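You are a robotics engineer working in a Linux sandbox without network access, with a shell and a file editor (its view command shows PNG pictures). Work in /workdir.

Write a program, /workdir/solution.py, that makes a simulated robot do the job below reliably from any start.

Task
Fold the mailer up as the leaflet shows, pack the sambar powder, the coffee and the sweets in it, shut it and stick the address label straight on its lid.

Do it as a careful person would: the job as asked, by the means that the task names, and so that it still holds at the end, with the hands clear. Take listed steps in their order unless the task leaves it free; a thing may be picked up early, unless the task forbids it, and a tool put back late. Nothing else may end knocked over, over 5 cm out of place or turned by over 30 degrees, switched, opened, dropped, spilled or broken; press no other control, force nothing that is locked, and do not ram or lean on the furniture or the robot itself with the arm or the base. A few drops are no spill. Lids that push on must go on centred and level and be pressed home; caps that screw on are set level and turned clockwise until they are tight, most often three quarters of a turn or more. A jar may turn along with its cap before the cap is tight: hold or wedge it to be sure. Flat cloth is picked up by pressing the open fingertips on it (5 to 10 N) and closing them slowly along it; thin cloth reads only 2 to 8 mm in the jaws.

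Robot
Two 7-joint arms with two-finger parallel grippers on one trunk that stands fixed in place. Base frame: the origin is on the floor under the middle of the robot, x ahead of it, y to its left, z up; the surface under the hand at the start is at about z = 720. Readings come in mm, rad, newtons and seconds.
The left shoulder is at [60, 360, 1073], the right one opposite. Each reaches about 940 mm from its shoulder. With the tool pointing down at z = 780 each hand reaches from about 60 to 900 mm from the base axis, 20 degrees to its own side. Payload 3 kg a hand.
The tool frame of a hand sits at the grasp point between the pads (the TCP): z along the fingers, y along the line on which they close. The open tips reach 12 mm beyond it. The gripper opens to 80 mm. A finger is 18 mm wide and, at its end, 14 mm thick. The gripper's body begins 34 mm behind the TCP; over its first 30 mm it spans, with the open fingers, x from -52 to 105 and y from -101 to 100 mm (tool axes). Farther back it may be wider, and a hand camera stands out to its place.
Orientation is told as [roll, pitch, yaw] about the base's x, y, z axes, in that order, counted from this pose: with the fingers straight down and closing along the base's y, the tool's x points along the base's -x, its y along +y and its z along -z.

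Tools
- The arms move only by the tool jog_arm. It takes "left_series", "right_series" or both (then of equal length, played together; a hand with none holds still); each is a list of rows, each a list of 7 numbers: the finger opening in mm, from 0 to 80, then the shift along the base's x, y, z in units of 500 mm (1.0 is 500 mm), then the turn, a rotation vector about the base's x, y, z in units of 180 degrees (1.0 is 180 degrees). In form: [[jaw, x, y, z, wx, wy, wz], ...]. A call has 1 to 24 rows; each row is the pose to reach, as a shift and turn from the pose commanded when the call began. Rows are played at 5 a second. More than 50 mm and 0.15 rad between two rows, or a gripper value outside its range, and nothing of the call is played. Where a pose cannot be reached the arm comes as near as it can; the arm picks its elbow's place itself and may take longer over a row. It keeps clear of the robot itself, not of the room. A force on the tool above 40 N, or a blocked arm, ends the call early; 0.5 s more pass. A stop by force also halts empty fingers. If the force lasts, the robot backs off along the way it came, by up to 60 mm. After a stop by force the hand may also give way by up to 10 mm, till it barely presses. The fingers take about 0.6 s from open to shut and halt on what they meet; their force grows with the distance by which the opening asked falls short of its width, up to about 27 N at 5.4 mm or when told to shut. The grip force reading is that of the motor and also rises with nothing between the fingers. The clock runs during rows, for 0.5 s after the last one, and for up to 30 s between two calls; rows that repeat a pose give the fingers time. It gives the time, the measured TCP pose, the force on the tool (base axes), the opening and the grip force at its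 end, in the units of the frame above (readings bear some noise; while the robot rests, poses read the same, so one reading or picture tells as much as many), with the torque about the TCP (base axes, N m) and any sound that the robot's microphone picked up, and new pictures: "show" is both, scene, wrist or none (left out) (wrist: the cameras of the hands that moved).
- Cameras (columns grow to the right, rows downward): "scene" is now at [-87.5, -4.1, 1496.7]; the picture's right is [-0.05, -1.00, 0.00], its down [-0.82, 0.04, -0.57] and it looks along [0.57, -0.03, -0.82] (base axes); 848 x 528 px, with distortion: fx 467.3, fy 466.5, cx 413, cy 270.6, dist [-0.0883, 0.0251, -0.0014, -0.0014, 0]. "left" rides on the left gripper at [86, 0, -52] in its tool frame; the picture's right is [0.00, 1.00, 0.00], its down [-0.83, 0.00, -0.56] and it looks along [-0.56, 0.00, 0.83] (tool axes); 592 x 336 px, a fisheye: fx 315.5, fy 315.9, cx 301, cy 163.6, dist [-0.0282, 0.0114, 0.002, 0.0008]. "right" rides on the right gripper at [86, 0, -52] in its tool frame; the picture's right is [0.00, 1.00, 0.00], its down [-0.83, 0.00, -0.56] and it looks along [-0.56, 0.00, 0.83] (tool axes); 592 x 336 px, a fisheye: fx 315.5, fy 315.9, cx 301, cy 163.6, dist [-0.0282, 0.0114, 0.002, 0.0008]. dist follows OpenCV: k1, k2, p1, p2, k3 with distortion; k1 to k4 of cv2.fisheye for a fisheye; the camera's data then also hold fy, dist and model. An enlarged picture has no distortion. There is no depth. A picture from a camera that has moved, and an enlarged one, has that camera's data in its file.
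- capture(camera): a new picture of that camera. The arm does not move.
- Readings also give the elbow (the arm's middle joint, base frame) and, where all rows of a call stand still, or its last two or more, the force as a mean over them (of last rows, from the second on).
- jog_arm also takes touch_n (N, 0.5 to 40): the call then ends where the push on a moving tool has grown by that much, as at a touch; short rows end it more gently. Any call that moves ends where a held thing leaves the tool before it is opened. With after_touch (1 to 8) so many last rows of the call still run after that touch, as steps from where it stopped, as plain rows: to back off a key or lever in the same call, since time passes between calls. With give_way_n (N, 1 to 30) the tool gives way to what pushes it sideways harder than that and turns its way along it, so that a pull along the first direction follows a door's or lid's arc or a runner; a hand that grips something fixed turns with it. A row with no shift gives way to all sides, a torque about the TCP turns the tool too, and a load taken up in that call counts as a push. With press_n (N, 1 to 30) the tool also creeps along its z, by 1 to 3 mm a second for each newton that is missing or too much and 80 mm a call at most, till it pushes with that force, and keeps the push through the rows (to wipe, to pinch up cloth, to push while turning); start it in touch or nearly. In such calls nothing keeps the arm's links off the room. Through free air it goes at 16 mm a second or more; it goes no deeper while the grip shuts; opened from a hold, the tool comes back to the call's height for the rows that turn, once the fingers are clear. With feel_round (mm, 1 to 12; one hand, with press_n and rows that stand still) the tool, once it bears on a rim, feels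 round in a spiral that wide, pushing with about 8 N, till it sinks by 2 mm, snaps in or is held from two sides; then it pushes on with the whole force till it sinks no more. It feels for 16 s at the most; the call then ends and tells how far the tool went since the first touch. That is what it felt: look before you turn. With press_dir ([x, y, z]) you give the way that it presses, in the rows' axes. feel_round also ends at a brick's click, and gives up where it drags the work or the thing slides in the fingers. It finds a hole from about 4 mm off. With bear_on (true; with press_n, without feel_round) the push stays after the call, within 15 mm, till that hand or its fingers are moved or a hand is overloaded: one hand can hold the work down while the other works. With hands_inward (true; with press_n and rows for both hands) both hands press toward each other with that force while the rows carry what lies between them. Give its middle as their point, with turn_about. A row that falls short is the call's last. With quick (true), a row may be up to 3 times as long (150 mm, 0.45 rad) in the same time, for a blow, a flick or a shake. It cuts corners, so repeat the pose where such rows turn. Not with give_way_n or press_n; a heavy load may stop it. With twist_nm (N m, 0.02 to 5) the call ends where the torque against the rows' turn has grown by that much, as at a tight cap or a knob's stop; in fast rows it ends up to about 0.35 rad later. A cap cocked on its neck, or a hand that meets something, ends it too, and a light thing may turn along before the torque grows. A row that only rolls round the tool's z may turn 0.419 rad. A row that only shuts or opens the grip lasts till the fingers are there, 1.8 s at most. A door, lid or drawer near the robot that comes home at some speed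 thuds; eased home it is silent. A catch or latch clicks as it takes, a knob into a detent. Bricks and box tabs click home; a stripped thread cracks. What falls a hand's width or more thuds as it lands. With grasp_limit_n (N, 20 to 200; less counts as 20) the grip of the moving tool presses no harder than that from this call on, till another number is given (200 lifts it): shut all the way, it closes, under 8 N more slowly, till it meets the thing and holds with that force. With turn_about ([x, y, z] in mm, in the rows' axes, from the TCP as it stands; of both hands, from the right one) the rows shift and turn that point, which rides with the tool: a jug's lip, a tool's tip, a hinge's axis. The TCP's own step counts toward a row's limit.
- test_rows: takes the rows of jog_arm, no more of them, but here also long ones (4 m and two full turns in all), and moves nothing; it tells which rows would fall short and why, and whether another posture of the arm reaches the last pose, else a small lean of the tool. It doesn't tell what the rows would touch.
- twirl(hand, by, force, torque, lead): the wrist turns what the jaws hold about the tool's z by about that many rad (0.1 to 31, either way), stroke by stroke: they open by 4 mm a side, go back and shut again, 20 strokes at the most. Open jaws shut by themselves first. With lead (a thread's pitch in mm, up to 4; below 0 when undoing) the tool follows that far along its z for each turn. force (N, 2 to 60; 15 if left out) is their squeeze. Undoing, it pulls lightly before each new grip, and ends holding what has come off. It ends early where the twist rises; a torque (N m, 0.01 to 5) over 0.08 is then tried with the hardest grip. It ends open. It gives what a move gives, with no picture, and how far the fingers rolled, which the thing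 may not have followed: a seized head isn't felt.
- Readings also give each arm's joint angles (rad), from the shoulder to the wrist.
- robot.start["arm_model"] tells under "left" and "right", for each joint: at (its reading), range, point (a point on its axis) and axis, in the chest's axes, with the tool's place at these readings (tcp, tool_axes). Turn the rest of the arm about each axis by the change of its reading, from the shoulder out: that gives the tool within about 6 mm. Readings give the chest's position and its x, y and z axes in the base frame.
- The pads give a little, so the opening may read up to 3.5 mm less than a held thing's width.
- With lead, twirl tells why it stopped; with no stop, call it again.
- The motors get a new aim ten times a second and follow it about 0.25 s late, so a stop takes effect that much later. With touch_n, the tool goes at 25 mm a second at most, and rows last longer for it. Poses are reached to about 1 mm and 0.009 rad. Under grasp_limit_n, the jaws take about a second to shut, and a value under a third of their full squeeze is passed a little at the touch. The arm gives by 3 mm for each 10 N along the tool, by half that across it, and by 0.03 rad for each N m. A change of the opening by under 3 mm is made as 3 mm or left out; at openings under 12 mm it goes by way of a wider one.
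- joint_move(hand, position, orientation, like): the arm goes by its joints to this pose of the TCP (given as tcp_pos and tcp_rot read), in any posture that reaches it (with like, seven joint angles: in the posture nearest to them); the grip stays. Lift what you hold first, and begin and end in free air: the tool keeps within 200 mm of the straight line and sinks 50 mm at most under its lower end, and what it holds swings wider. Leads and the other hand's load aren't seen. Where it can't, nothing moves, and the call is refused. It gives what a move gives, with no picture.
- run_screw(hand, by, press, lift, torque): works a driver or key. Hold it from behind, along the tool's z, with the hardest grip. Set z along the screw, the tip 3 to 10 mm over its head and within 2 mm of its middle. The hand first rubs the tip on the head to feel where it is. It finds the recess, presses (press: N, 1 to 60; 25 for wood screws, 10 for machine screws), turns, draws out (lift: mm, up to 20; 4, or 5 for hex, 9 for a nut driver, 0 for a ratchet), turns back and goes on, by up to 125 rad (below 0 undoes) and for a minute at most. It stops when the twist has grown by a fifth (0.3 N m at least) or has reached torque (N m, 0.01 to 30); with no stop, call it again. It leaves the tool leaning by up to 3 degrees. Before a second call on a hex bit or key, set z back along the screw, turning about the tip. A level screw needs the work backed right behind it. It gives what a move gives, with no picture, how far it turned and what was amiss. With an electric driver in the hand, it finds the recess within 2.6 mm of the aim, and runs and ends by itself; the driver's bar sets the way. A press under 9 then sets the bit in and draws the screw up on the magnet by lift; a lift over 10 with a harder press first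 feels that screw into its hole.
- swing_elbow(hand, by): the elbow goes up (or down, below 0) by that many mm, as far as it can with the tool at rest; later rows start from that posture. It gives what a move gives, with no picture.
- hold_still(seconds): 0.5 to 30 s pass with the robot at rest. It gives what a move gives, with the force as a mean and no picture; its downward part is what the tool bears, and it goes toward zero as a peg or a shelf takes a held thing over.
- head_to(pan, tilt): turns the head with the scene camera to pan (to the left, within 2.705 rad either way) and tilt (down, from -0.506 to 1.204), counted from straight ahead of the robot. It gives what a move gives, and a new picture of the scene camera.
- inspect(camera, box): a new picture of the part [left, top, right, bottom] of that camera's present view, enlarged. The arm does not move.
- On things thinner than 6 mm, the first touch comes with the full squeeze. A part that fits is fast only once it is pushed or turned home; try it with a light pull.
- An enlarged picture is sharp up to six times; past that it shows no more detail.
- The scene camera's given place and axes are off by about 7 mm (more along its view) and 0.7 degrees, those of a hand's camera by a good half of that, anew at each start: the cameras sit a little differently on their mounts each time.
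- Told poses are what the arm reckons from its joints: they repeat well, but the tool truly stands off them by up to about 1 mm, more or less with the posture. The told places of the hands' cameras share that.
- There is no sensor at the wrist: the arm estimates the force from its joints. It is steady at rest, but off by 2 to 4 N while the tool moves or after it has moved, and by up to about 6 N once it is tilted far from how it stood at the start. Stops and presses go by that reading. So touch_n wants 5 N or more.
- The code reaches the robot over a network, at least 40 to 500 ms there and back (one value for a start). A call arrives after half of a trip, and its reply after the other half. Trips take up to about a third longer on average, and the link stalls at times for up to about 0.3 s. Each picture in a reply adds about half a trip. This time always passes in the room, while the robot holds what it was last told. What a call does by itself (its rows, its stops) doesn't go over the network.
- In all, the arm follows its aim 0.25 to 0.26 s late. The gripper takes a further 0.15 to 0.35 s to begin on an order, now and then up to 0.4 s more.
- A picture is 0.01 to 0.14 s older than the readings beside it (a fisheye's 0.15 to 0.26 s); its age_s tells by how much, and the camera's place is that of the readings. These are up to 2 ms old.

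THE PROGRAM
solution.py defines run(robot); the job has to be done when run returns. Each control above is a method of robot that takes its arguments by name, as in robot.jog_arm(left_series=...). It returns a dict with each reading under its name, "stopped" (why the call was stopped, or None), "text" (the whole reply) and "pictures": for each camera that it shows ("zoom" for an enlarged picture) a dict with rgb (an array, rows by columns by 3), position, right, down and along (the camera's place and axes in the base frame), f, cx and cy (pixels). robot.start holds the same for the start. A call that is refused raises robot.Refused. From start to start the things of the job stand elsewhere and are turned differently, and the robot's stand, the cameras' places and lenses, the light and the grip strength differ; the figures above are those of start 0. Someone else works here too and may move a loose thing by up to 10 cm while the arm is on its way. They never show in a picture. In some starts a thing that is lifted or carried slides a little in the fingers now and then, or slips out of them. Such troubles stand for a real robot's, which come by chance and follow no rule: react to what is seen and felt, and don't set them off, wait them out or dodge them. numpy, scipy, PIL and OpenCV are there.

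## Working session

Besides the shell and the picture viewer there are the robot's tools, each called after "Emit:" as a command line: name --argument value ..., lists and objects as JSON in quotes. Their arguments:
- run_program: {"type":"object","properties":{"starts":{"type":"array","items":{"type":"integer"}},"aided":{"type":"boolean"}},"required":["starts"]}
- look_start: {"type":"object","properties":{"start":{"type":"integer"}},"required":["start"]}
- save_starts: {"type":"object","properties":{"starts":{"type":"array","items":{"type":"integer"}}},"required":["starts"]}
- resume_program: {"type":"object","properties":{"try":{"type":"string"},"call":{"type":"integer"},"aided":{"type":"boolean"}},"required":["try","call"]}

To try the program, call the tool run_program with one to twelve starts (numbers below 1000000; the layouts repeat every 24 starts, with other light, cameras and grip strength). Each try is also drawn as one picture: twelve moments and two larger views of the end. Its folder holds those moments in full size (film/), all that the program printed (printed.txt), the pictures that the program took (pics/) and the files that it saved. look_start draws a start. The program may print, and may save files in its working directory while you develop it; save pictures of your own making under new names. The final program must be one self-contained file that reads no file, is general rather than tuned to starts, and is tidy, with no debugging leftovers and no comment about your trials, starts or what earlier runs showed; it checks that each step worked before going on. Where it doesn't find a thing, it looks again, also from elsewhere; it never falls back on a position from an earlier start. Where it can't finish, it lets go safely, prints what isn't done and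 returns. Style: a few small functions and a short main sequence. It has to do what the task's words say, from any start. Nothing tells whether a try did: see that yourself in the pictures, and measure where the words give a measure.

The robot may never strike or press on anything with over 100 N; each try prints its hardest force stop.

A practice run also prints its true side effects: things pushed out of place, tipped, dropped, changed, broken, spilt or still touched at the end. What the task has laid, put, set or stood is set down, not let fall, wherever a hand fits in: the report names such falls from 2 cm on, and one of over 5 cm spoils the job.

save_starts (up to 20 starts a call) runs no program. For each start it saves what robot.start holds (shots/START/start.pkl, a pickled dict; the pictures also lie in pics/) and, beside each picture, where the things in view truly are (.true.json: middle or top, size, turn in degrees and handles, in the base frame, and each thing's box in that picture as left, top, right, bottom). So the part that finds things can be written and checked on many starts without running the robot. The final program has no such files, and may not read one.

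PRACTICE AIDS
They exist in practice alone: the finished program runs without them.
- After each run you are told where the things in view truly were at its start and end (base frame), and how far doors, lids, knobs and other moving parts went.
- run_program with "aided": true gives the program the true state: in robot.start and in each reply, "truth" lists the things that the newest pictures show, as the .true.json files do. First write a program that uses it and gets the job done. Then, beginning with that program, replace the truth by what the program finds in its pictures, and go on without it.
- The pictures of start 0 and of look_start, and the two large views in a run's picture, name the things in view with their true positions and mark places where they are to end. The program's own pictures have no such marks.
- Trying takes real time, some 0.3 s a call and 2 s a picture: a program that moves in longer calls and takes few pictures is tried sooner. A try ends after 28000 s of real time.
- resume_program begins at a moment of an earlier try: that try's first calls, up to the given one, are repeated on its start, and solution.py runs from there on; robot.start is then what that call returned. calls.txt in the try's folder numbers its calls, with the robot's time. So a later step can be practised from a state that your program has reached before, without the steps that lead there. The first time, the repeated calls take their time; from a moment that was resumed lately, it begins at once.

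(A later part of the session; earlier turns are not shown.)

```bash
cd /workdir && wc -l p*.py
```

```text
  202 p0_core.py
   80 p1_model.py
  228 p2_vision.py
  218 p3_steps.py
  104 p4_pack.py
   52 p5_label.py
   60 p6_plan.py
  188 p7_main.py
 1132 total
```

```bash
cd /workdir && cat p0_core.py p1_model.py
```

```text
"""Fold a mailer, pack three cartons in it, shut it and stick the address label on its lid.

Lengths are in mm and angles in degrees. The mailer's frame has its origin on the table under the
middle of the base, u to the right, v toward the lid and z up.
"""
import re
from collections import namedtuple
from contextlib import suppress
from copy import copy

import cv2
import numpy as np
from numpy.lib.stride_tricks import sliding_window_view
from scipy import ndimage, optimize
from scipy.spatial.transform import Rotation

TABLE = 720.0
X, Y, Z = np.eye(3)
SIDE = {'right': 1, 'left': -1}
OTHER = {'right': 'left', 'left': 'right'}


class Trouble(Exception):
    """A step did not come out as it should."""


# ---------------------------------------------------------------- poses and motion

DOWN = np.diag([-1.0, 1.0, -1.0])                                # tool axes at zero roll, pitch and yaw
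UPRIGHT = np.array([[0.0, -1, 0], [-1, 0, 0], [0, 0, -1]])       # jaws close along u, camera toward -v
TIP, THICK = 12.4, 13.5                                          # a fingertip's reach and thickness
FAST, BRISK, SLOW, CREEP = 45.0, 15.0, 5.0, 1.5                  # mm a row
ELBOW_UP = [0.3, 0.0, 0.0, 2.6, 0.5, 0.6, 0.0]                    # joint angles in rad
ELBOW_ASIDE = [-1.0, 0.26, 1.3, 2.6, -0.1, 0.6, 0.35]
ELBOW_IN = [1.5, 0.8, -1.35, 2.6, 1.6, 1.05, -0.8]
ELBOW_OUT = [-1.3, 0.6, 1.5, 2.5, -0.7, 0.8, 0.6]

Way = namedtuple('Way', 'p R jaw step')


def rot(axis, angle):
    return Rotation.from_rotvec(np.radians(angle) * np.asarray(axis, float)).as_matrix()


def arc(angle):
    return np.array([np.cos(np.radians(angle)), np.sin(np.radians(angle))])


def attitude(yaw=0.0, to_u=0.0, to_v=0.0):
    """The upright hand, turned by yaw and then leaning toward +u and +v."""
    return rot(X, -to_v) @ rot(Y, to_u) @ rot(Z, yaw) @ UPRIGHT


def foremost(R, way, jaw=0.0):
    """The point of the fingertips, in tool axes, that lies farthest along a direction."""
    corners = np.array([[x, y * (jaw / 2 + THICK), TIP] for x in (-9, 9) for y in (-1, 1)])
    reach = corners @ R.T @ np.asarray(way, float)
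    return corners[reach > reach.max() - 0.01].mean(0)


def between(keys, step):
    """Rows of numbers that lead from key row to key row, changing by no more than step."""
    keys = np.array(keys, float)
    rows = [keys[0]]
    for a, b in zip(keys, keys[1:]):
        rows += list(np.linspace(a, b, int(np.ceil(np.abs(b - a).max() / step)) + 1)[1:])
    return rows


class Frame:
    """A level frame on the table. With side -1 it is mirrored, so that one plan serves both hands."""

    def __init__(self, x, y, yaw, side=1):
        self.pose, self.side = np.array([x, y, yaw], float), side
        self.origin = np.array([x, y, TABLE])
        self.axes = rot(Z, yaw) @ np.diag([side, 1.0, 1.0])

    def of(self, hand):
        return Frame(*self.pose, SIDE[hand])

    def moved(self, u, v, turn=0.0):
        return Frame(*self.world((u, v, 0))[:2], self.pose[2] + turn)

    def near(self, other, within):
        """A degree of turn counts as 2 mm."""
        return np.abs((self.pose - other.pose) * (1, 1, 2)).max() <= within

    def world(self, points):
        return self.origin + np.asarray(points, float) @ self.axes.T

    def local(self, points):
        return (np.asarray(points, float) - self.origin) @ self.axes

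    def way(self, point, R, jaw=0.0, step=FAST, tool=(0, 0, TIP)):
        """The waypoint that puts a point of the tool on a point of this frame."""
        return Way(self.world(np.asarray(point, float) - R @ np.asarray(tool, float)),
                   self.axes @ R @ np.diag([1.0, self.side, 1.0]), jaw, step)


HOME = Frame(470, 0, -90)


def swing_twist(hand, way):
    """An orientation as a lean and a twist, the twist counted within the wrist's range."""
    along = way.R[:, 2]
    lean = Rotation.align_vectors([along], [-Z])[0]
    flat = lean.inv().as_matrix() @ way.R @ DOWN
    wrist = way.p - 207 * along
    middle = np.arctan2(wrist[1] + 360 * SIDE[hand], wrist[0] - 60) + SIDE[hand] * np.pi / 4
    twist = (np.arctan2(flat[1, 0], flat[0, 0]) - middle + np.pi) % (2 * np.pi) - np.pi + middle
    return np.r_[lean.as_rotvec(), twist]


def rows_between(hand, a, b):
    """Poses from waypoint a to b, close enough together for jog_arm."""
    first, last = swing_twist(hand, a), swing_twist(hand, b)
    count = max(1, int(np.ceil(np.linalg.norm(b.p - a.p) / b.step - 1e-6)))
    while True:
        parts = np.linspace(0, 1, count + 1)
        angles = first + np.outer(parts, last - first)
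        turns = Rotation.from_rotvec(angles[:, :3]) * Rotation.from_rotvec(np.outer(angles[:, 3], Z))
        if (turns[1:] * turns[:-1].inv()).magnitude().max() < 0.147:
            return [Way(a.p + f * (b.p - a.p), R @ DOWN, a.jaw + f * (b.jaw - a.jaw), b.step)
                    for f, R in zip(parts[1:], turns.as_matrix()[1:])]
        count += 1


class Arms:
    """Plays waypoints and keeps what each hand was last told and what the robot last replied."""

    def __init__(self, robot):
        self.robot, self.reply, self.heard = robot, robot.start, ''
        self.at = {hand: self.measured(hand, self.gap(hand)) for hand in SIDE}

    def gap(self, hand):
        return float(self.reply[hand + '_finger_gap'])

    def force(self, hand):
        return np.array(self.reply[hand + '_force'], float)

    def measured(self, hand, jaw):
        R = Rotation.from_euler('xyz', self.reply[hand + '_tcp_rot']).as_matrix() @ DOWN
        return Way(np.array(self.reply[hand + '_tcp_pos'], float), R, jaw, FAST)

    def jaws(self, hand, *openings):
        return [self.at[hand]._replace(jaw=jaw) for jaw in openings]

    def raised(self, hand, by, step=FAST):
        return self.at[hand]._replace(p=self.at[hand].p + by * Z, step=step)

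    def at_height(self, hand, z, step=FAST):
        return self.raised(hand, TABLE + TIP + z - self.at[hand].p[2], step)

    def drawn_back(self, hand, by, step=FAST):
        return self.at[hand]._replace(p=self.at[hand].p - by * self.at[hand].R[:, 2], step=step)

    def wait(self, seconds):
        self.reply = self.robot.hold_still(seconds=seconds)

    def unwind(self, hand, way, posture):
        """Goes to a waypoint in free air and brings the arm as near to a posture as it can be there."""
        self.move(hand, [way])
        for like in between([self.reply[hand + '_joint angles'], posture], 1.0)[1:]:
            self.reply = self.robot.joint_move(hand=hand, position=way.p.tolist(), like=like.tolist(),
                                               orientation=Rotation.from_matrix(way.R @ DOWN).as_euler('xyz').tolist())

    def move(self, hand, ways, **options):
        self.move_both({hand: ways}, **options)

    def rows(self, plans):
        """For each row of a move, the poses of the hands that take part."""
        paths = {hand: [row for a, b in zip([self.at[hand]] + ways, ways) for row in rows_between(hand, a, b)]
                 for hand, ways in plans.items()}
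        return [{hand: path[:i + 1][-1] for hand, path in paths.items()} for i in range(max(map(len, paths.values())))]

    def move_both(self, plans, **options):
        """Moves the hands together. After a first stop, or a row just out of reach, they are eased back onto their paths."""
        rows, resting, stops, why = self.rows(plans), dict(self.at), 0, ''
        while rows:
            easing = why and self.rows({hand: [way._replace(step=SLOW)] for hand, way in {**resting, **rows[0]}.items()})
            played, why = self.play((easing or rows)[:24], options)
            rows = rows if easing else rows[played - 1:]
            stops += bool(self.reply['stopped'])
            aims = {} if self.reply['stopped'] else rows.pop(0)
            if stops > 1 or any(np.linalg.norm(way.p - self.at[hand].p) > 20 for hand, way in aims.items()):
                raise Trouble(why)

    def play(self, rows, options):
        """One call of jog_arm. Gives the number of the row at which it ended, and why if it ended early."""
        def numbers(start, way):
            return np.r_[np.clip(way.jaw, 0, 80), (way.p - start.p) / 500, Rotation.from_matrix(way.R @ start.R.T).as_rotvec() / np.pi].tolist()

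        series = {hand + '_series': [numbers(self.at[hand], row[hand]) for row in rows] for hand in rows[0]}
        self.reply = self.robot.jog_arm(**series, **options)
        self.heard += self.reply['text']
        why = self.reply['stopped'] or ''.join(re.findall('out of reach.*', self.reply['text']))
        played = min(len(rows), int((re.findall(r'row (\d+)', why) or [24])[0]))
        self.at.update(rows[played - 1])
        if why:
            short = [hand for hand in SIDE if self.reply['stopped'] or f'{hand} hand out of reach' in self.reply['text']]
            self.at.update({hand: self.measured(hand, self.at[hand].jaw) for hand in short})
        return played, why


# ---------------------------------------------------------------- the mailer's shape

def both_halves(outline):
    return outline + [(-u, v) for u, v in reversed(outline)]


def make_panels():
    """For each panel of the flat blank: its parent, a point of its crease, the crease's axis, its outline."""
    corner = [tuple(np.array([55, 268]) + 23 * arc(a)) for a in (0, 30, 60, 90)]
    ear = [(90, 57), (137, 57), (140, 60), (140, 105), (113, 120.5), (90, 120.5)]
    wing = [(81.3, 125), (101, 130), (121, 143), (142, 168), (142, 200), (81.3, 222)]
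    panels = {
        'base': (None, (0, 0), X, both_halves([(93, -54), (93, 54)])),
        'front': ('base', (0, -54), -X, both_halves([(90, -54), (90, -122.5)])),
        'back': ('base', (0, 54), X, both_halves([(90, 54), (90, 122.3)])),
        'lid': ('back', (0, 122.3), X, both_halves([(81.3, 122.3), (81.3, 226.8)])),
        'tuck': ('lid', (0, 226.8), X, both_halves([(78, 226.8)] + corner))}
    for hand, s in SIDE.items():
        for name, parent, outline in (
                ('front ear', 'front', [(u, -v) for u, v in ear]), ('back ear', 'back', ear), ('wing', 'lid', wing),
                ('outer', 'base', [(93, -55.5), (162, -55.5), (162, 55.5), (93, 55.5)]),
                ('top', hand + ' outer', [(162, -51), (169, -51), (169, 51), (162, 51)]),
                ('inner', hand + ' top', [(169, -51), (236.3, -48.3), (236.3, 48.3), (169, 51)])):
            panels[f'{hand} {name}'] = (parent, (s * outline[0][0], 0), -s * Y, [(s * u, v) for u, v in outline])
    return panels


PANELS = make_panels()


def carried_by(name):
    return [name] + [each for child, panel in PANELS.items() if panel[0] == name for each in carried_by(child)]


def panel_poses(folds):
    """For each panel, the rotation and shift that take it from the flat blank to its folded place."""
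    poses = {None: (np.eye(3), np.zeros(3))}
    for name, (parent, point, axis, _) in PANELS.items():
        R, t = poses[parent]
        turn, pivot = rot(axis, folds.get(name, 0.0)), np.r_[point, 1.5]
        poses[name] = (R @ turn, t + R @ (pivot - turn @ pivot))
    return poses


def rims(name):
    """A panel's rims in the flat blank, each as its two ends and the way outward."""
    corners = np.insert(np.array(PANELS[name][3], float), 2, 1.5, 1)
    for a, b in zip(corners, np.roll(corners, -1, 0)):
        out = np.cross(b - a, Z) / np.linalg.norm(b - a)
        yield a, b, out * np.sign(out @ (a - corners.mean(0)))


LIT, INSIDE, OUTSIDE = np.array([[0.55, 0.45], [0.4, -0.25], [0.1, -0.6]])     # card's hue and brightness, from the table's
FACES = {name: np.array([(*Z, 3), (*-Z, 0)] + [(*out, out @ a) for a, _, out in rims(name)]) for name in PANELS}
MARKS = np.array([(number, *point, *np.cross(Z, out)) for number, name in enumerate(PANELS) for a, b, out in rims(name)
                  for point in np.linspace(a, b, int(np.linalg.norm(b - a) / 6) + 2)[1:-1]])


def placed(M, poses, marks):
    """Where marks on the rims lie in the room, and which way the rims run there."""
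    R, t = (np.array(part)[marks[:, 0].astype(int)] for part in zip(*(poses[name] for name in PANELS)))
    return M.world(np.einsum('nij,nj->ni', R, marks[:, 1:4]) + t), np.einsum('nij,nj->ni', R, marks[:, 4:]) @ M.axes.T


def cast(M, poses, eye, targets):
    """Follows rays from the eye: at what share of the way to its target each meets card, and the tone that it sees."""
    eye, rays = M.local(eye), (targets - eye).reshape(-1, 3) @ M.axes
    share, tones = np.full(len(rays), np.inf), np.zeros((len(rays), 2))
    for name, faces in FACES.items():
        normals = faces[:, :3] @ poses[name][0].T
        rates = normals @ rays.T + 1e-9
        meets = (faces[:, 3] + normals @ (poses[name][1] - eye))[:, None] / rates
        entries = np.where(rates < 0, meets, 0)
        hit = entries.max(0) < np.minimum(share, np.where(rates > 0, meets, np.inf).min(0))
        shaded = np.array([INSIDE] + [OUTSIDE] * (len(faces) - 1))
        share[hit] = entries[:, hit].max(0)
        tones[hit] = (shaded + (LIT - shaded) * normals[:, 2:].clip(0))[entries[:, hit].argmax(0)]
    return share.reshape(targets.shape[:-1]), tones.reshape(*targets.shape[:-1], 2)
```

```bash
cd /workdir && cat p2_vision.py
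```

```text
# ---------------------------------------------------------------- seeing

class Camera:
    """What is learnt about a camera: how it sits on its mount, and the colour that it sees in the table."""

    def __init__(self, doubt):
        self.doubt, self.error, self.wood = np.repeat(doubt, 3), np.zeros(6), None


class View:
    """A picture as hue, brightness and warmth, each counted from the table's."""

    def __init__(self, camera, picture):
        self.camera, self.picture, self.eye = camera, picture, np.array(picture['position'], float)
        self.axes = np.array([picture['right'], picture['down'], picture['along']])
        r, g, b = np.log(cv2.GaussianBlur(picture['rgb'].astype(np.float32), (0, 0), 0.8) + 4).transpose(2, 0, 1)
        self.colours = np.dstack([4 * (2 * g - r - b), g, r - b])
        if camera.wood is None:
            seen = self.from_above(self.colours, Frame(540, 0, -90), 0, (500, 220), 5, np.nan).reshape(-1, 3)
            warm = np.median(seen[seen[:, 2] > np.nanmedian(seen[:, 2])], axis=0)
            camera.wood = np.median(seen[(np.abs(seen - warm) < (0.3, 1, 0.2)).all(1)], axis=0)
        self.colours -= camera.wood
        self.brown = np.float32((np.abs(self.colours[..., 0]) < 1) & (np.abs(self.colours[..., 2]) < 0.35))

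    def project(self, points):
        picture, error = self.picture, self.camera.error
        q = ((points - self.eye) @ self.axes.T - error[:3]) @ rot(error[3:], 1)
        flat = q[..., :2] / np.maximum(q[..., 2:], 1)
        if 'dist' in picture:
            r = np.linalg.norm(flat, axis=-1, keepdims=True) + 1e-9
            bent = np.arctan(r) if picture['model'] == 'fisheye' else r
            flat = flat * bent / r * (1 + picture['dist'][0] * bent ** 2 + picture['dist'][1] * bent ** 4)
        return flat * (picture['f'], picture.get('fy', picture['f'])) + (picture['cx'], picture['cy'])

    def turned(self, R, about):
        """The same picture, as if the room were turned about a point."""
        view = copy(self)
        view.eye, view.axes = about + R @ (self.eye - about), self.axes @ R.T
        return view

    def from_above(self, image, F, z, half, step, beyond=0.0):
        """The image laid out on a level plane round a frame's origin: columns go along u, rows along v."""
        return sample(image, self.project(level_grid(F, z, half, step)), beyond)


def level_grid(F, z, half, step):
    u, v = np.meshgrid(*(np.arange(-h, h + step / 2, step) for h in half))
    return F.world(np.dstack([u, v, np.full(u.shape, z)]))


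def sample(image, pixels, beyond=0.0):
    return cv2.remap(image, np.clip(pixels, -9, 9999).astype(np.float32), None, cv2.INTER_LINEAR, borderValue=(beyond,) * 3)


Edges = namedtuple('Edges', 'marks pixels normals clearness')


def edges_seen(view, M, poses, reach, marks=MARKS):
    """Looks across each rim, up to reach pixels either way, for the change of tone that is expected there."""
    points, runs = placed(M, poses, marks)
    across = np.cross(runs, points - view.eye)
    pixels = view.project(points)
    normals = (view.project(points + across * 1e-3) - pixels) * 1e3
    scale = np.linalg.norm(normals, axis=1, keepdims=True) + 1e-9
    across, normals = across / scale, normals / scale
    share, expected = cast(M, poses, view.eye, points[:, None] + np.arange(-5, 5.1, 0.5)[:, None] * across[:, None])
    expected = ndimage.gaussian_filter1d(expected, 2, axis=1, order=1, mode='nearest')
    lines = pixels[:, None] + np.arange(-5 - reach, 5.1 + reach, 0.5)[:, None] * normals[:, None]
    seen = np.gradient(sample(view.colours, lines)[..., :2], axis=1)
    contrast = np.sum(expected ** 2, axis=(1, 2))
    match = np.einsum('nscw,nwc->ns', sliding_window_view(seen, 21, 1), expected) / (contrast[:, None] + 0.01)
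    plain = sliding_window_view(sample(view.brown, lines), 21, 1).mean(2) > 0.85
    match *= plain
    best = match.argmax(1)
    distances = np.linalg.norm(points - view.eye, axis=1)
    shown = (np.abs(share[:, 10] - 1) * distances < 6) & (distances > 150) & (contrast > 0.015)
    found = marks, pixels + (best[:, None] / 2 - reach) * normals, normals, np.clip(4 * match.max(1) - 0.6, 0, 1)
    return Edges(*(part[shown & plain.any(1)] for part in found))


def fit_mailer(views, M, folds, loose=(), cameras=(), reaches=(14, 8, 4, 3)):
    """Fits the mailer's pose and its loose folds, and the mounts of the given cameras, to the edges in the views."""
    expected = np.array([folds[name] for name in loose])

    def state(x):
        for camera, error in zip(cameras, x[3 + len(loose):].reshape(-1, 6)):
            camera.error = error
        return Frame(*x[:3]), {**folds, **dict(zip(loose, x[3:]))}

    def misfit(x):
        F, angles = state(x)
        poses = panel_poses(angles)
        return np.concatenate([np.sum((view.project(placed(F, poses, e.marks)[0]) - e.pixels) * e.normals, 1)
                               for view, e in zip(views, edges)])

    def doubts(x):
        return np.concatenate([(x[3:3 + len(loose)] - expected) / 4] + [2 * c.error / c.doubt for c in cameras])

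    x = np.concatenate([M.pose, expected] + [camera.error for camera in cameras])
    for reach in reaches:
        F, angles = state(x)
        edges = [edges_seen(view, F, panel_poses(angles), reach) for view in views]
        for scale in (reach, reach / 3):
            weights = np.concatenate([e.clearness for e in edges]) / np.hypot(1, misfit(x) / scale)
            x = optimize.least_squares(lambda y: np.r_[weights * misfit(y), doubts(y), (y - x) / 100], x, method='lm', max_nfev=2 * len(x) + 2).x
    return state(x)


def search_mailer(view, M, folds, half, turns):
    """The pose, within half of the given one, at which the mailer's tones best match the picture."""
    step, size, level, poses = 6, 360, Frame(*M.pose[:2], 0), panel_poses(folds)
    seen = view.from_above(view.colours[..., :2].clip(-0.7, 0.7) * view.brown[..., None], level, 0, np.add(half, size), step)
    found = []
    for yaw in M.pose[2] + np.asarray(turns):
        tones = cast(Frame(*M.pose[:2], yaw), poses, view.eye, level_grid(level, 0, (size, size), step))[1]
        _, score, _, place = cv2.minMaxLoc(cv2.matchTemplate(seen, np.float32(tones), cv2.TM_CCORR))
        found.append((score / np.sum(tones ** 2), *(M.pose[:2] + step * np.array(place) - half), yaw))
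    return Frame(*max(found)[1:])


def clearness(views, M, folds, marks=MARKS):
    """For each mark that should show in the views, how clearly it does, from 0 to 1."""
    return np.concatenate([edges_seen(view, M, panel_poses(folds), 2, marks).clearness for view in views])


def scan_fold(views, M, folds, name):
    """The angle of one fold that the pictures bear out best."""
    marks = MARKS[np.isin(list(PANELS), carried_by(name))[MARKS[:, 0].astype(int)]]
    return max(range(-9, 130, 3), key=lambda angle: np.sum(clearness(views, M, {**folds, name: angle}, marks) - 0.6))


Patch = namedtuple('Patch', 'half rim contrast')       # a white rectangle, and how the rim round it differs in colour
CARTONS = {name: Patch((18, 33), 4.5, contrast) for name, contrast in
           (('sambar powder', (-1.6, 0, 0.7)), ('coffee', (-0.7, 0, -0.6)), ('sweets', (1.7, 0, 0.65)))}
ON_FEEDER, IN_JAWS, ON_CARD = (Patch((30, 42.5), 6, contrast) for contrast in ((0, -1, 0), (0, 0, 0.4), (0.2, -0.4, 0.35)))


def match_patch(view, patch, F, z, reach, turns, step):
    """The frame, within reach of the given one, in which a patch at height z matches best, and how well."""
    size = np.ceil(np.add(patch.half, patch.rim) / step) * step
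    rim = np.clip((np.abs(F.local(level_grid(F, z, size, step))[..., :2]) - patch.half).max(2) / step + 0.5, 0, 1)
    pattern, found = np.float32((rim - rim.mean())[..., None] * patch.contrast), []
    for turn in turns:
        seen = view.from_above(view.colours, F.moved(0, 0, turn), z, size + reach, step)
        seen[..., 1] = ndimage.grey_closing(seen[..., 1], int(8 / step) * 2 + 1)
        likeness, strength = (cv2.matchTemplate(seen * np.not_equal(patch.contrast, 0), pattern, method)
                              for method in (cv2.TM_CCOEFF_NORMED, cv2.TM_CCOEFF))
        _, score, _, place = cv2.minMaxLoc(likeness * np.clip(2 * strength / np.sum(pattern ** 2), 0, 1))
        found.append((score, turn, *(step * np.array(place) - reach)))
    score, turn, u, v = max(found)
    return F.moved(0, 0, turn).moved(u, v), score


def find_patch(view, patch, F, z, reach, swing=90):
    F = match_patch(view, patch, F, z, reach, range(-swing, swing, 10), 2.5)[0]
    return match_patch(view, patch, F, z, 6, np.arange(-8, 8.1, 0.5), 1)


class Eyes:
    """Keeps track of where the mailer lies and how far each of its creases is folded."""

    def __init__(self, robot):
        self.robot = robot
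        self.cameras = {'scene': Camera((7, 0.7)), 'left': Camera((4, 0.4)), 'right': Camera((4, 0.4))}
        self.scene = self.view('scene')
        self.M, self.folds, self.loose, self.room = HOME, dict.fromkeys(PANELS, 0.0), set(), None

    def view(self, name):
        self.robot.hold_still(seconds=0.5)
        return View(self.cameras[name], self.robot.capture(camera=name)['pictures'][name])

    def zoom(self, point, half=110):
        half, size = np.array([1.6, 1]) * half, np.array(self.scene.brown.shape[::-1])
        middle = np.clip(self.scene.project(point), half, size - half)
        box = [int(edge) for edge in (*(middle - half), *(middle + half))]
        return View(self.cameras['scene'], self.robot.inspect(camera='scene', box=box)['pictures']['zoom'])

    def views(self):
        hands = [self.view(hand) for hand in SIDE]
        return [self.zoom(self.M.world((0, 45, 40)))] + hands

    def guesses(self, view, doubtful):
        """Poses and folds to start a fit from: as last known, then as found by searching the picture."""
        yield self.M, self.folds
        for folds in [self.folds] + [{**self.folds, name: angle} for name in doubtful[:1] for angle in (45, 80, 0)]:
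            yield search_mailer(view, self.M, folds, (132, 132), range(-45, 46, 5)), folds

    def look(self, *doubtful):
        """Finds the mailer anew. The doubtful folds may stand at any angle."""
        views, fits = self.views(), []
        self.loose.update(*map(carried_by, doubtful))
        loose = [name for name in PANELS if name in self.loose]
        for M, folds in self.guesses(views[0], doubtful):
            M, folds = fit_mailer(views, M, folds, loose, reaches=(14, 8, 4))
            for name in doubtful:
                folds[name] = scan_fold(views, M, folds, name)
            M, folds = fit_mailer(views, M, folds, loose, reaches=(5, 3))
            fits.append((clearness(views, M, folds).mean() - 0.04 * bool(fits), M, folds))
            if fits[-1][0] > 0.65:
                break
            doubtful = loose
        quality, M, folds = max(fits, key=lambda fit: fit[0])
        if not quality > 0.5:
            raise Trouble('the mailer is not to be made out')
        self.M, self.folds = M, folds
        return M

    def confirm(self, *doubtful):
        """Checks that the mailer has stayed about where it was."""
        before = self.M
        if not self.look(*doubtful).near(before, 20):
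            raise Trouble('the mailer has moved')
        return self.M

    def expect(self, name, angle, slack):
        """Checks that a fold stands at an angle."""
        self.folds[name] = angle
        self.confirm(name)
        if abs(self.folds[name] - angle) > slack:
            raise Trouble(f'the {name} panel stands at {self.folds[name]:.0f} degrees, not {angle:.0f}')
        return self.M

    def settle(self, *names):
        """Notes that these folds are locked square."""
        self.folds.update(dict.fromkeys(names, 90.0))
        self.loose -= set(names)
```

```bash
cd /workdir && cat p3_steps.py p4_pack.py
```

```text
# ---------------------------------------------------------------- holding and moving the mailer

def hover(F, u=230, v=-30, z=170):
    return F.way((u, v, z), attitude(0, 22, 12))


def pressing(F, u, v, R, jaw, depth):
    """Waypoints that set the fingertips down on the flat card and press."""
    tool = foremost(R, -Z, jaw)
    return [F.way((u, v, z), R, jaw, step, tool) for z, step in ((130, FAST), (30, 25), (7, 8), (3 - depth, CREEP))]


def lift_off(arms, hand, by=110):
    return [arms.raised(hand, 12, 4), arms.raised(hand, by)]


def carried(way, start, goal):
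    """Waypoints that take a hand along while the mailer's frame goes from start to goal."""
    point, R = start.local(way.p), start.axes.T @ way.R
    scale = np.array([1, 1, 4])
    return [Frame(*pose / scale).way(point, R, way.jaw, tool=(0, 0, 0))
            for pose in between([start.pose * scale, goal.pose * scale], 12)]


def drag(arms, M, goal):
    """Slides the flat blank under the fingertips of both hands."""
    arms.move_both({hand: pressing(M.of(hand), 125, 0, attitude(25 * SIDE[hand], 0, 20), 0, 4) for hand in SIDE})
    arms.move_both({hand: carried(arms.at[hand], M, goal) for hand in SIDE})
    arms.move_both({hand: lift_off(arms, hand) for hand in SIDE})


def hold_front(arms, M, hand, u=62, lean=15):
    """Pinches the front wall upright and bears on it a little."""
    F, R = M.of(hand), attitude(90, lean)
    arms.move(hand, [F.way((u + lean, -85, 140), R, 50), F.way((u + lean, -60, 85), R, 50, 25), F.way((u, -57, 39), R, 50, BRISK)]
              + [F.way((u, -54.5, 39), R, jaw) for jaw in (30, 15, 0, 0)] + [F.way((u, -54.5, 36), R, 0, CREEP)])
    if not 1.5 < arms.gap(hand) < 5:
        raise Trouble('the front wall is not in the jaws')


def carry(arms, hand, M, goal):
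    """Slides the mailer by its pinched front wall."""
    arms.move(hand, [arms.raised(hand, 3, CREEP)])
    arms.move_both({each: carried(arms.at[each], M, goal) for each in SIDE})
    arms.move(hand, [arms.raised(hand, -3, CREEP)])


def let_go(arms, M, hand):
    arms.move(hand, arms.jaws(hand, 45, 45))
    up = arms.drawn_back(hand, 60, 25)
    arms.move(hand, [up, up._replace(p=up.p + M.axes @ (0, -30, 40)), hover(M.of(hand))])


def tipping(F, way, angles):
    """Waypoints that tip the held mailer onto the flap on the holder's side."""
    pivot = F.world((165, 0, 0))
    turns = [rot(F.axes[:, 1], F.side * angle) for angle in angles]
    return [Way(pivot + R @ (way.p - pivot) + min(angle, 4) * Z, R @ way.R, 0, FAST) for R, angle in zip(turns, angles)]


# ---------------------------------------------------------------- folding

def pry_front(arms, M):
    """Lifts the front wall by the friction of a fingertip's corner on its edge."""
    F, R = M.of('right'), attitude(-25, 0, 2)
    tool = foremost(R, Y)

    def at(angle, reach, z, step):
        c, s = arc(angle)
        return F.way((40, -54 + min(3, angle / 10) - reach * c - 1.8 * s, 1.5 + z + reach * s - 1.8 * c), R, 0, step, tool)

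    arms.move('right', [at(0, 76, 90, FAST), at(0, 76, 25, 25), at(0, 76, 6, 8), at(0, 74, 1.5, CREEP), at(0, 62.5, 1.5, CREEP),
                        at(0, 62.5, -1.2, CREEP), at(0, 62.5, -1.2, CREEP)])
    arms.move('right', [at(a, np.interp(a, [20, 50], [62.5, 64]), 0, SLOW) for a in [1, 2, *range(4, 68, 3)]])
    arms.move('right', [at(67, 76, 0, 4), at(67, 95, 0, BRISK), at(15, 100, 0, FAST)])


def crease_front(arms, M):
    F = M.of('right')

    def at(angle, reach, step=BRISK):
        c, s = arc(angle)
        R = attitude(0, 0, -np.interp(angle, [90, 135], [20, 28]))
        return F.way((50, -54 - reach * c - 1.5 * s, 1.5 + reach * s - 1.5 * c), R, 0, step, (-9, 0, TIP))

    arms.move('right', [at(10, 92), at(10, 72)] + [at(*key) for key in between([(10, 72), (40, 50), (60, 50)], 5)]
              + [at(a, 50) for a in (70, 80, 90, 100, 110, 120, 128, 133, 136, 138, 140)])
    arms.wait(8)
    arms.move('right', [at(a, 50) for a in range(123, 50, -12)] + [at(55, 120, FAST), hover(F)])


def behind_back(angle, reach, u):
    """A point on the outside of the back wall or of the lid in line with it."""
    c, s = arc(angle)
    return np.array([u, 54 + reach * c + 1.5 * s, 1.5 + reach * s - 1.5 * c])


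def fork(M, angle, reach, u, follow, swing, lean, step=FAST):
    """The open right hand round the side of the tuck flap, one finger behind it."""
    return M.way(behind_back(angle, reach, u), rot(X, follow) @ rot(Z, swing) @ attitude(0, lean), 80, step, (0, -40, TIP))


def lift_back(arms, M):
    """Tips the held blank to get a finger under the tuck flap, and lifts lid and back wall off the table by it."""
    L, grip = M.of('left'), arms.at['left']
    arms.move_both({'left': tipping(L, grip, range(3, 16, 3)), 'right': [fork(M, 40, 230, 190, 0, 0, 30)]})
    arms.move('right', [fork(M, 20, 210, 165, 0, 0, 55), fork(M, 9, 202, 140, 0, 0, 55, 20), fork(M, 9, 202, 54, 0, 0, 55, BRISK)])
    arms.move('left', tipping(L, grip, (12, 9, 6, 4, 2, 1)))
    arms.move('left', arms.jaws('left', 45, 45))
    arms.move('left', [arms.raised('left', 70, 25)] + pressing(L, 40, -20, attitude(0, 15, 8), 40, 7))
    keys = [(9, 202, 54, 0, 0, 55), (15, 204, 54, 8, 8, 64), (40, 210, 53, 36, 32, 78), (65, 211, 50, 62, 50, 88), (75, 211, 50, 70, 52, 90)]
    arms.move('right', [fork(M, *key) for key in between(keys, 7)])
    arms.wait(1)
    arms.move('right', [fork(M, *key) for key in between([keys[-1], (38, 211, 50, 36, 36, 80)], 8)])
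    arms.move('left', lift_off(arms, 'left'))


def swing_back(arms, M):
    keys = [(38, 211, 50, 36, 36, 80), (65, 211, 45, 62, 58, 88), (85, 211, 40, 80, 72, 90), (120, 208, 35, 80, 75, 90)]
    arms.move('right', [fork(M, *key) for key in between(keys, 7)])
    arms.wait(3)
    arms.move('right', [fork(M, a, 210, 35, 80, 75, 90) for a in range(112, 50, -8)] + [fork(M, 56, 265, 35, 70, 75, 90, 25)])


def crease_back(arms, M):
    F = M.of('right')

    def at(angle, reach, lean, step=FAST):
        return F.way(behind_back(angle, reach, 25), attitude(90, 12, lean), 0, step, (0, THICK, TIP))

    arms.move('right', arms.jaws('right', 40, 0) + [at(55, 255, 12), at(49, 218, 14, 20)] + [at(a, 206, min(a / 3, 35)) for a in range(55, 128, 8)]
              + [at(130, 85, 35, 20), at(134, 64, 32, 10), at(148, 64, 26, 2.5)])
    arms.wait(10)
    arms.move('right', [at(134, 64, 32, 10), at(130, 85, 35, 20)] + [at(a, 206, min(a / 3, 35), 30) for a in range(124, 70, -8)]
              + [at(76, 270, 12), F.way((230, 60, 290), attitude(90)), F.way((280, 0, 250), attitude(90))])


def push_back_ear(arms, M, hand):
    F = M.of(hand)

    def at(angle, reach, z, turn, out, behind, jaw, step=BRISK):
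        c, s = arc(angle)
        return F.way((90 + reach * c + 1.5 * s, 57 - reach * s + 1.5 * c, z), rot(Z, -turn) @ attitude(90, out, behind),
                     jaw, step, (-9, -jaw / 2, TIP))

    keys = [(-20, 38, 35, -12, 36, -3, 80), (0, 36, 35, -8, 37, 0, 78), (25, 36, 38, 25, 37, 7, 60), (50, 37, 40, 43, 34, 15, 58),
            (65, 36, 41, 58, 31, 15, 55), (90, 30, 41, 78, 26, 15, 50), (100, 29, 41, 82, 24, 14, 48),
            (120, 31, 41, 86, 24, 12, 46), (140, 35, 41, 88, 24, 12, 44), (158, 42, 41, 88, 24, 12, 44)]
    arms.move(hand, [at(-10, 90, 110, -8, 26, -3, 80, FAST), at(-16, 62, 58, -12, 36, -3, 80, 25)] + [at(*key) for key in between(keys, 10)])
    arms.wait(4)
    arms.move(hand, [at(a, r, 41, 88, 20, 12, 44) for a, r in ((140, 38), (120, 35), (95, 32), (70, 35))] + [at(70, 55, 100, 90, 10, 12, 44, 25), hover(F)])


def push_front_ear(arms, M, hand):
    F = M.of(hand)

    def at(u, v, z=30, step=BRISK):
        return F.way((u, v, z), attitude(0, 12), 0, step)

    arms.move(hand, [at(138, -94, 100, FAST), at(138, -94), at(138, -48), at(126, -18), at(98, -14), at(68, -24, step=8)])
    arms.wait(4)
    arms.move(hand, [at(98, -18), at(122, -20), at(126, -20, 105, 25), hover(F)])


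def square_back(arms, M, hand):
    """Pushes the back wall upright, so that its ear lies low enough for the side wall to roll over it."""
    F = M.of(hand)

    def at(v, z, step=20, u=45):
        return F.way((u, v, z), attitude(0, 10, -6), 0, step, (9, 0, TIP))

    arms.move(hand, [at(20, 275, FAST, 230), at(160, 260, FAST), at(160, 200), at(100, 207, 10), at(27, 210, 10)])
    arms.wait(3)
    arms.move(hand, [at(100, 210, 8), at(100, 265), at(20, 275, FAST, 230), hover(F)])


def raise_side(arms, M, hand):
    F, holder = M.of(hand), OTHER[hand]

    def under(angle, reach, lean, jaw, step=20):
        c, s = arc(angle)
        return F.way((93 + reach * c + 1.5 * s, -14, 1.5 + reach * s - 1.5 * c), attitude(0, lean), jaw, step, (0, -jaw / 2, TIP))

    grip = arms.at[holder]
    arms.move_both({holder: tipping(M.of(holder), grip, (2, 4, 6, 8)), hand: [under(35, 195, 20, 70, FAST)]})
    arms.move(hand, [under(8, 160, 28, 70), under(9.5, 135, 28, 70, 8), under(13, 133, 28, 70, 8)])
    arms.move_both({holder: tipping(M.of(holder), grip, (6, 4, 2, 1, 0)), hand: [under(20, 130, 25, 70, 4)]})
    keys = [(20, 130, 25, 70), (50, 122, 15, 60), (75, 118, 8, 45), (94, 118, 0, 45)]
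    arms.move(hand, [under(*key) for key in between(keys, 7)])
    arms.wait(3)
    arms.move(hand, [under(a, 122, 8, 60) for a in range(85, 34, -10)] + [under(38, 175, 10, 60), F.way((215, -14, 150), attitude(0, 25))])


def roll_side(arms, M, hand):
    """Sweeps the inner wall over and squeezes it to the outer. Rocking the jaws works the tabs in, and the palm presses them home."""
    F = M.of(hand)

    def at(u, z, lean, jaw, step=10):
        return F.way((u, -12, z), attitude(0, lean), jaw, step, (0, jaw / 2, TIP))

    def rock(jaw, *leans):
        return [at(89.5 - jaw / 2 - lean / 6, 31, lean, jaw, SLOW) for lean in leans]

    arms.move(hand, [at(215, 92, 25, 0, 20), at(182, 92, 25, 0), at(145, 108, 18, 0), at(110, 112, 8, 20), at(86, 106, 0, 60), at(68, 90, 0, 70)])
    arms.move(hand, [at(62, 70, 0, 70, SLOW), at(62, 52, 0, 60, SLOW)]
              + [at(*key) for key in between([(62, 52, 0, 60), (62, 48, 0, 36), (68, 36, 0, 29), (72, 28, 0, 25)], 4)])
    arms.heard = ''
    for lean, jaw in ((-6, 22), (6, 13), (6, 13)):
        arms.move(hand, rock(jaw, lean, lean) + rock(0, lean, lean, lean, lean, lean / 2, 3, 3, 0, -3, -6, -9, -9))
        arms.move(hand, rock(13, -9, -9, -4, 0))
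        arms.move(hand, [at(83, 17, 0, 13, CREEP)] * 3 + rock(13, 0))
        if 'click' in arms.heard:
            break
    arms.move(hand, rock(40, 0, 0) + [at(69.5, 110, 0, 40, 25), hover(F)])
    if 'click' not in arms.heard:
        raise Trouble('the tabs have not clicked home')


# ---------------------------------------------------------------- packing and shutting

def move_carton(arms, ways):
    arms.move('left', ways)
    if not 38 < arms.gap('left') < 47:
        raise Trouble('the carton is not in the jaws')


def over_carton(C, z, jaw=72, step=FAST):
    return C.way((0, 0, z), attitude(0, 0, -5), jaw, step)


def gauge_carton(arms, eyes, patch, C):
    """Gives the carton's frame and height, on the board or beside it: views from two heights agree for the right one."""
    high = eyes.view('left')
    arms.move('left', [over_carton(C, 44, step=25)])
    low = eyes.view('left')
    found = {top: [find_patch(view, patch, C, top, 20, 10) for view in (low, high)] for top in (27, 18)}
    top = min(found, key=lambda top: np.linalg.norm(found[top][0][0].origin - found[top][1][0].origin))
    if found[top][0][1] < 0.5:
        raise Trouble('the carton has moved')
    return found[top][0][0], top


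def pick(arms, C, top):
    """Takes a carton by the upper part of its long sides."""
    arms.move('left', [over_carton(C, z, step=8) for z in (top + 10, top - 9)])
    arms.move('left', arms.jaws('left', 52, 0), grasp_limit_n=20)
    move_carton(arms, [over_carton(C, 46, 0, 8)])


def put(arms, M, u):
    """Sets the carton in the box. The hand is wider than the box, so it leans away from the near wall."""
    R, z = rot(Y, -17 * np.sign(u)) @ attitude(0, 0, -5), 19 if u else 29
    move_carton(arms, [over_carton(M.moved(-220, -30), z, 0, 25) for z in (46, 98)])
    move_carton(arms, [M.way((u, -25, 98), R, 0, 25), M.way((u, 1, 95), R, 0, BRISK)])
    move_carton(arms, [M.way((0.9 * u, 1, z + 14), R, 0, BRISK), M.way((u, 1, z), R, 0, 3)])
    arms.move('left', arms.jaws('left', 48, 48))
    arms.move('left', [M.way((0.95 * u, 1, z + 22), R, 48, 4), M.way((0.9 * u, -5, 120), R, 48, 25)], grasp_limit_n=200)


def put_back(arms, C, top):
    """Sets a carton that is still in the jaws down where it was taken from."""
    if 38 < arms.gap('left') < 47:
        arms.move('left', [arms.at_height('left', 105, BRISK), over_carton(C, 105, 0, 25), over_carton(C, top - 8, 0, 8)])
        arms.move('left', arms.jaws('left', 60, 60))


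def fold_wing(arms, M, hand):
    """Pushes the wing round with one finger and squeezes it against the lid, which the other finger backs."""
    F = M.of(hand)

    def at(u, v, jaw=36, z=130, step=10):
        return F.way((u, v, z), attitude(-90, 75), jaw, step, (0, -jaw / 2, TIP))

    arms.move(hand, [F.way((260, 20, 200), attitude(-90, 40), 36), at(175, 82, z=150, step=FAST), at(122, 82, step=20),
                     at(122, 45), at(108, 29), at(90, 26), at(49, 26)])
    arms.move(hand, [at(49, 56.5 - jaw, jaw) for jaw in (30, 24, 19, 16, 16)])
    arms.wait(6)
    arms.move(hand, [at(49, 33, 24), at(49, 26), at(110, 26), at(170, 10, z=160, step=FAST), hover(F, 270)])


def on_lid(shut, along, deep):
    """A point so far along the lid and so far inside it, with the lid swung forward from upright by shut."""
    c, s = arc(shut)
    return np.array([0, 55 - along * s - deep * c, 69.8 + along * c - deep * s])


def on_tuck(shut, fold, reach, outside=0.0):
    c, s = arc(fold)
    return on_lid(shut, 104.5 + reach * c + outside * s, reach * s - outside * c)


def crease_tuck(arms, M, start):
    """Pinches the tuck flap from the side and rolls it forward."""
    def at(fold, shut, u=57, jaw=0, step=BRISK):
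        return M.way(on_tuck(shut, fold, 50) + u * X, rot(X, fold + shut) @ attitude(-90, 82), jaw, step)

    arms.move('right', [M.way((260, 20, 230), attitude(-90, 40), 50), at(*start, 120, 50, FAST)] + [at(*start, jaw=jaw) for jaw in (50, 25, 0, 0)])
    arms.move('right', [at(*key) for key in between([start, (start[0] + 15, 7), (60, 7), (90, 4)], 5)])
    arms.wait(8)
    arms.move('right', [at(*key) for key in between([(90, 4), (50, 2)], 6)] + [at(50, 2, jaw=28)] * 2 + [at(50, 2, 140, 28)])


def shut_lid(arms, M):
    """Cages lid and tuck flap between the fingers, leads the flap in behind the front wall and presses the lid down."""
    def cage(shut, fold, jaw=None, step=BRISK):
        rear, front = on_lid(shut, 46, -1.5), on_tuck(shut, 111, 42, 1.5)
        lean = np.degrees(np.arctan2(front[2] - rear[2], rear[1] - front[1]))
        jaw = jaw or np.linalg.norm(front - rear)
        return M.way(on_tuck(shut, fold, 42, 1.5), attitude(90, 0, lean), jaw, step, (0, jaw / 2, TIP))

    def push(v, z, lean, jaw, step=CREEP):
        return M.way((0, v, z), attitude(90, 0, lean), jaw, step, (0, -jaw / 2, TIP))

    first = cage(2, 42, 80)
    arms.move('right', [M.way((220, 40, 280), attitude(0, 30), 80), first._replace(p=first.p + 120 * Z), first]
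              + [cage(*key, 80) for key in between([(2, 42), (4, 70), (8, 111)], 6)])
    arms.move('right', [cage(8, 111, jaw) for jaw in (74, 68, 63, None)] + [cage(shut, 111) for shut in range(8, 65, 2)])
    arms.move('right', [push(13, 85, -11, 61), push(13, 79, -5, 66), push(12, 75, 0, 70), push(11, 71, 6, 70)])
    arms.wait(8)
    arms.move('right', [push(11, 86, 6, 70), push(11, 170, 6, 70, 25), hover(M)])
```

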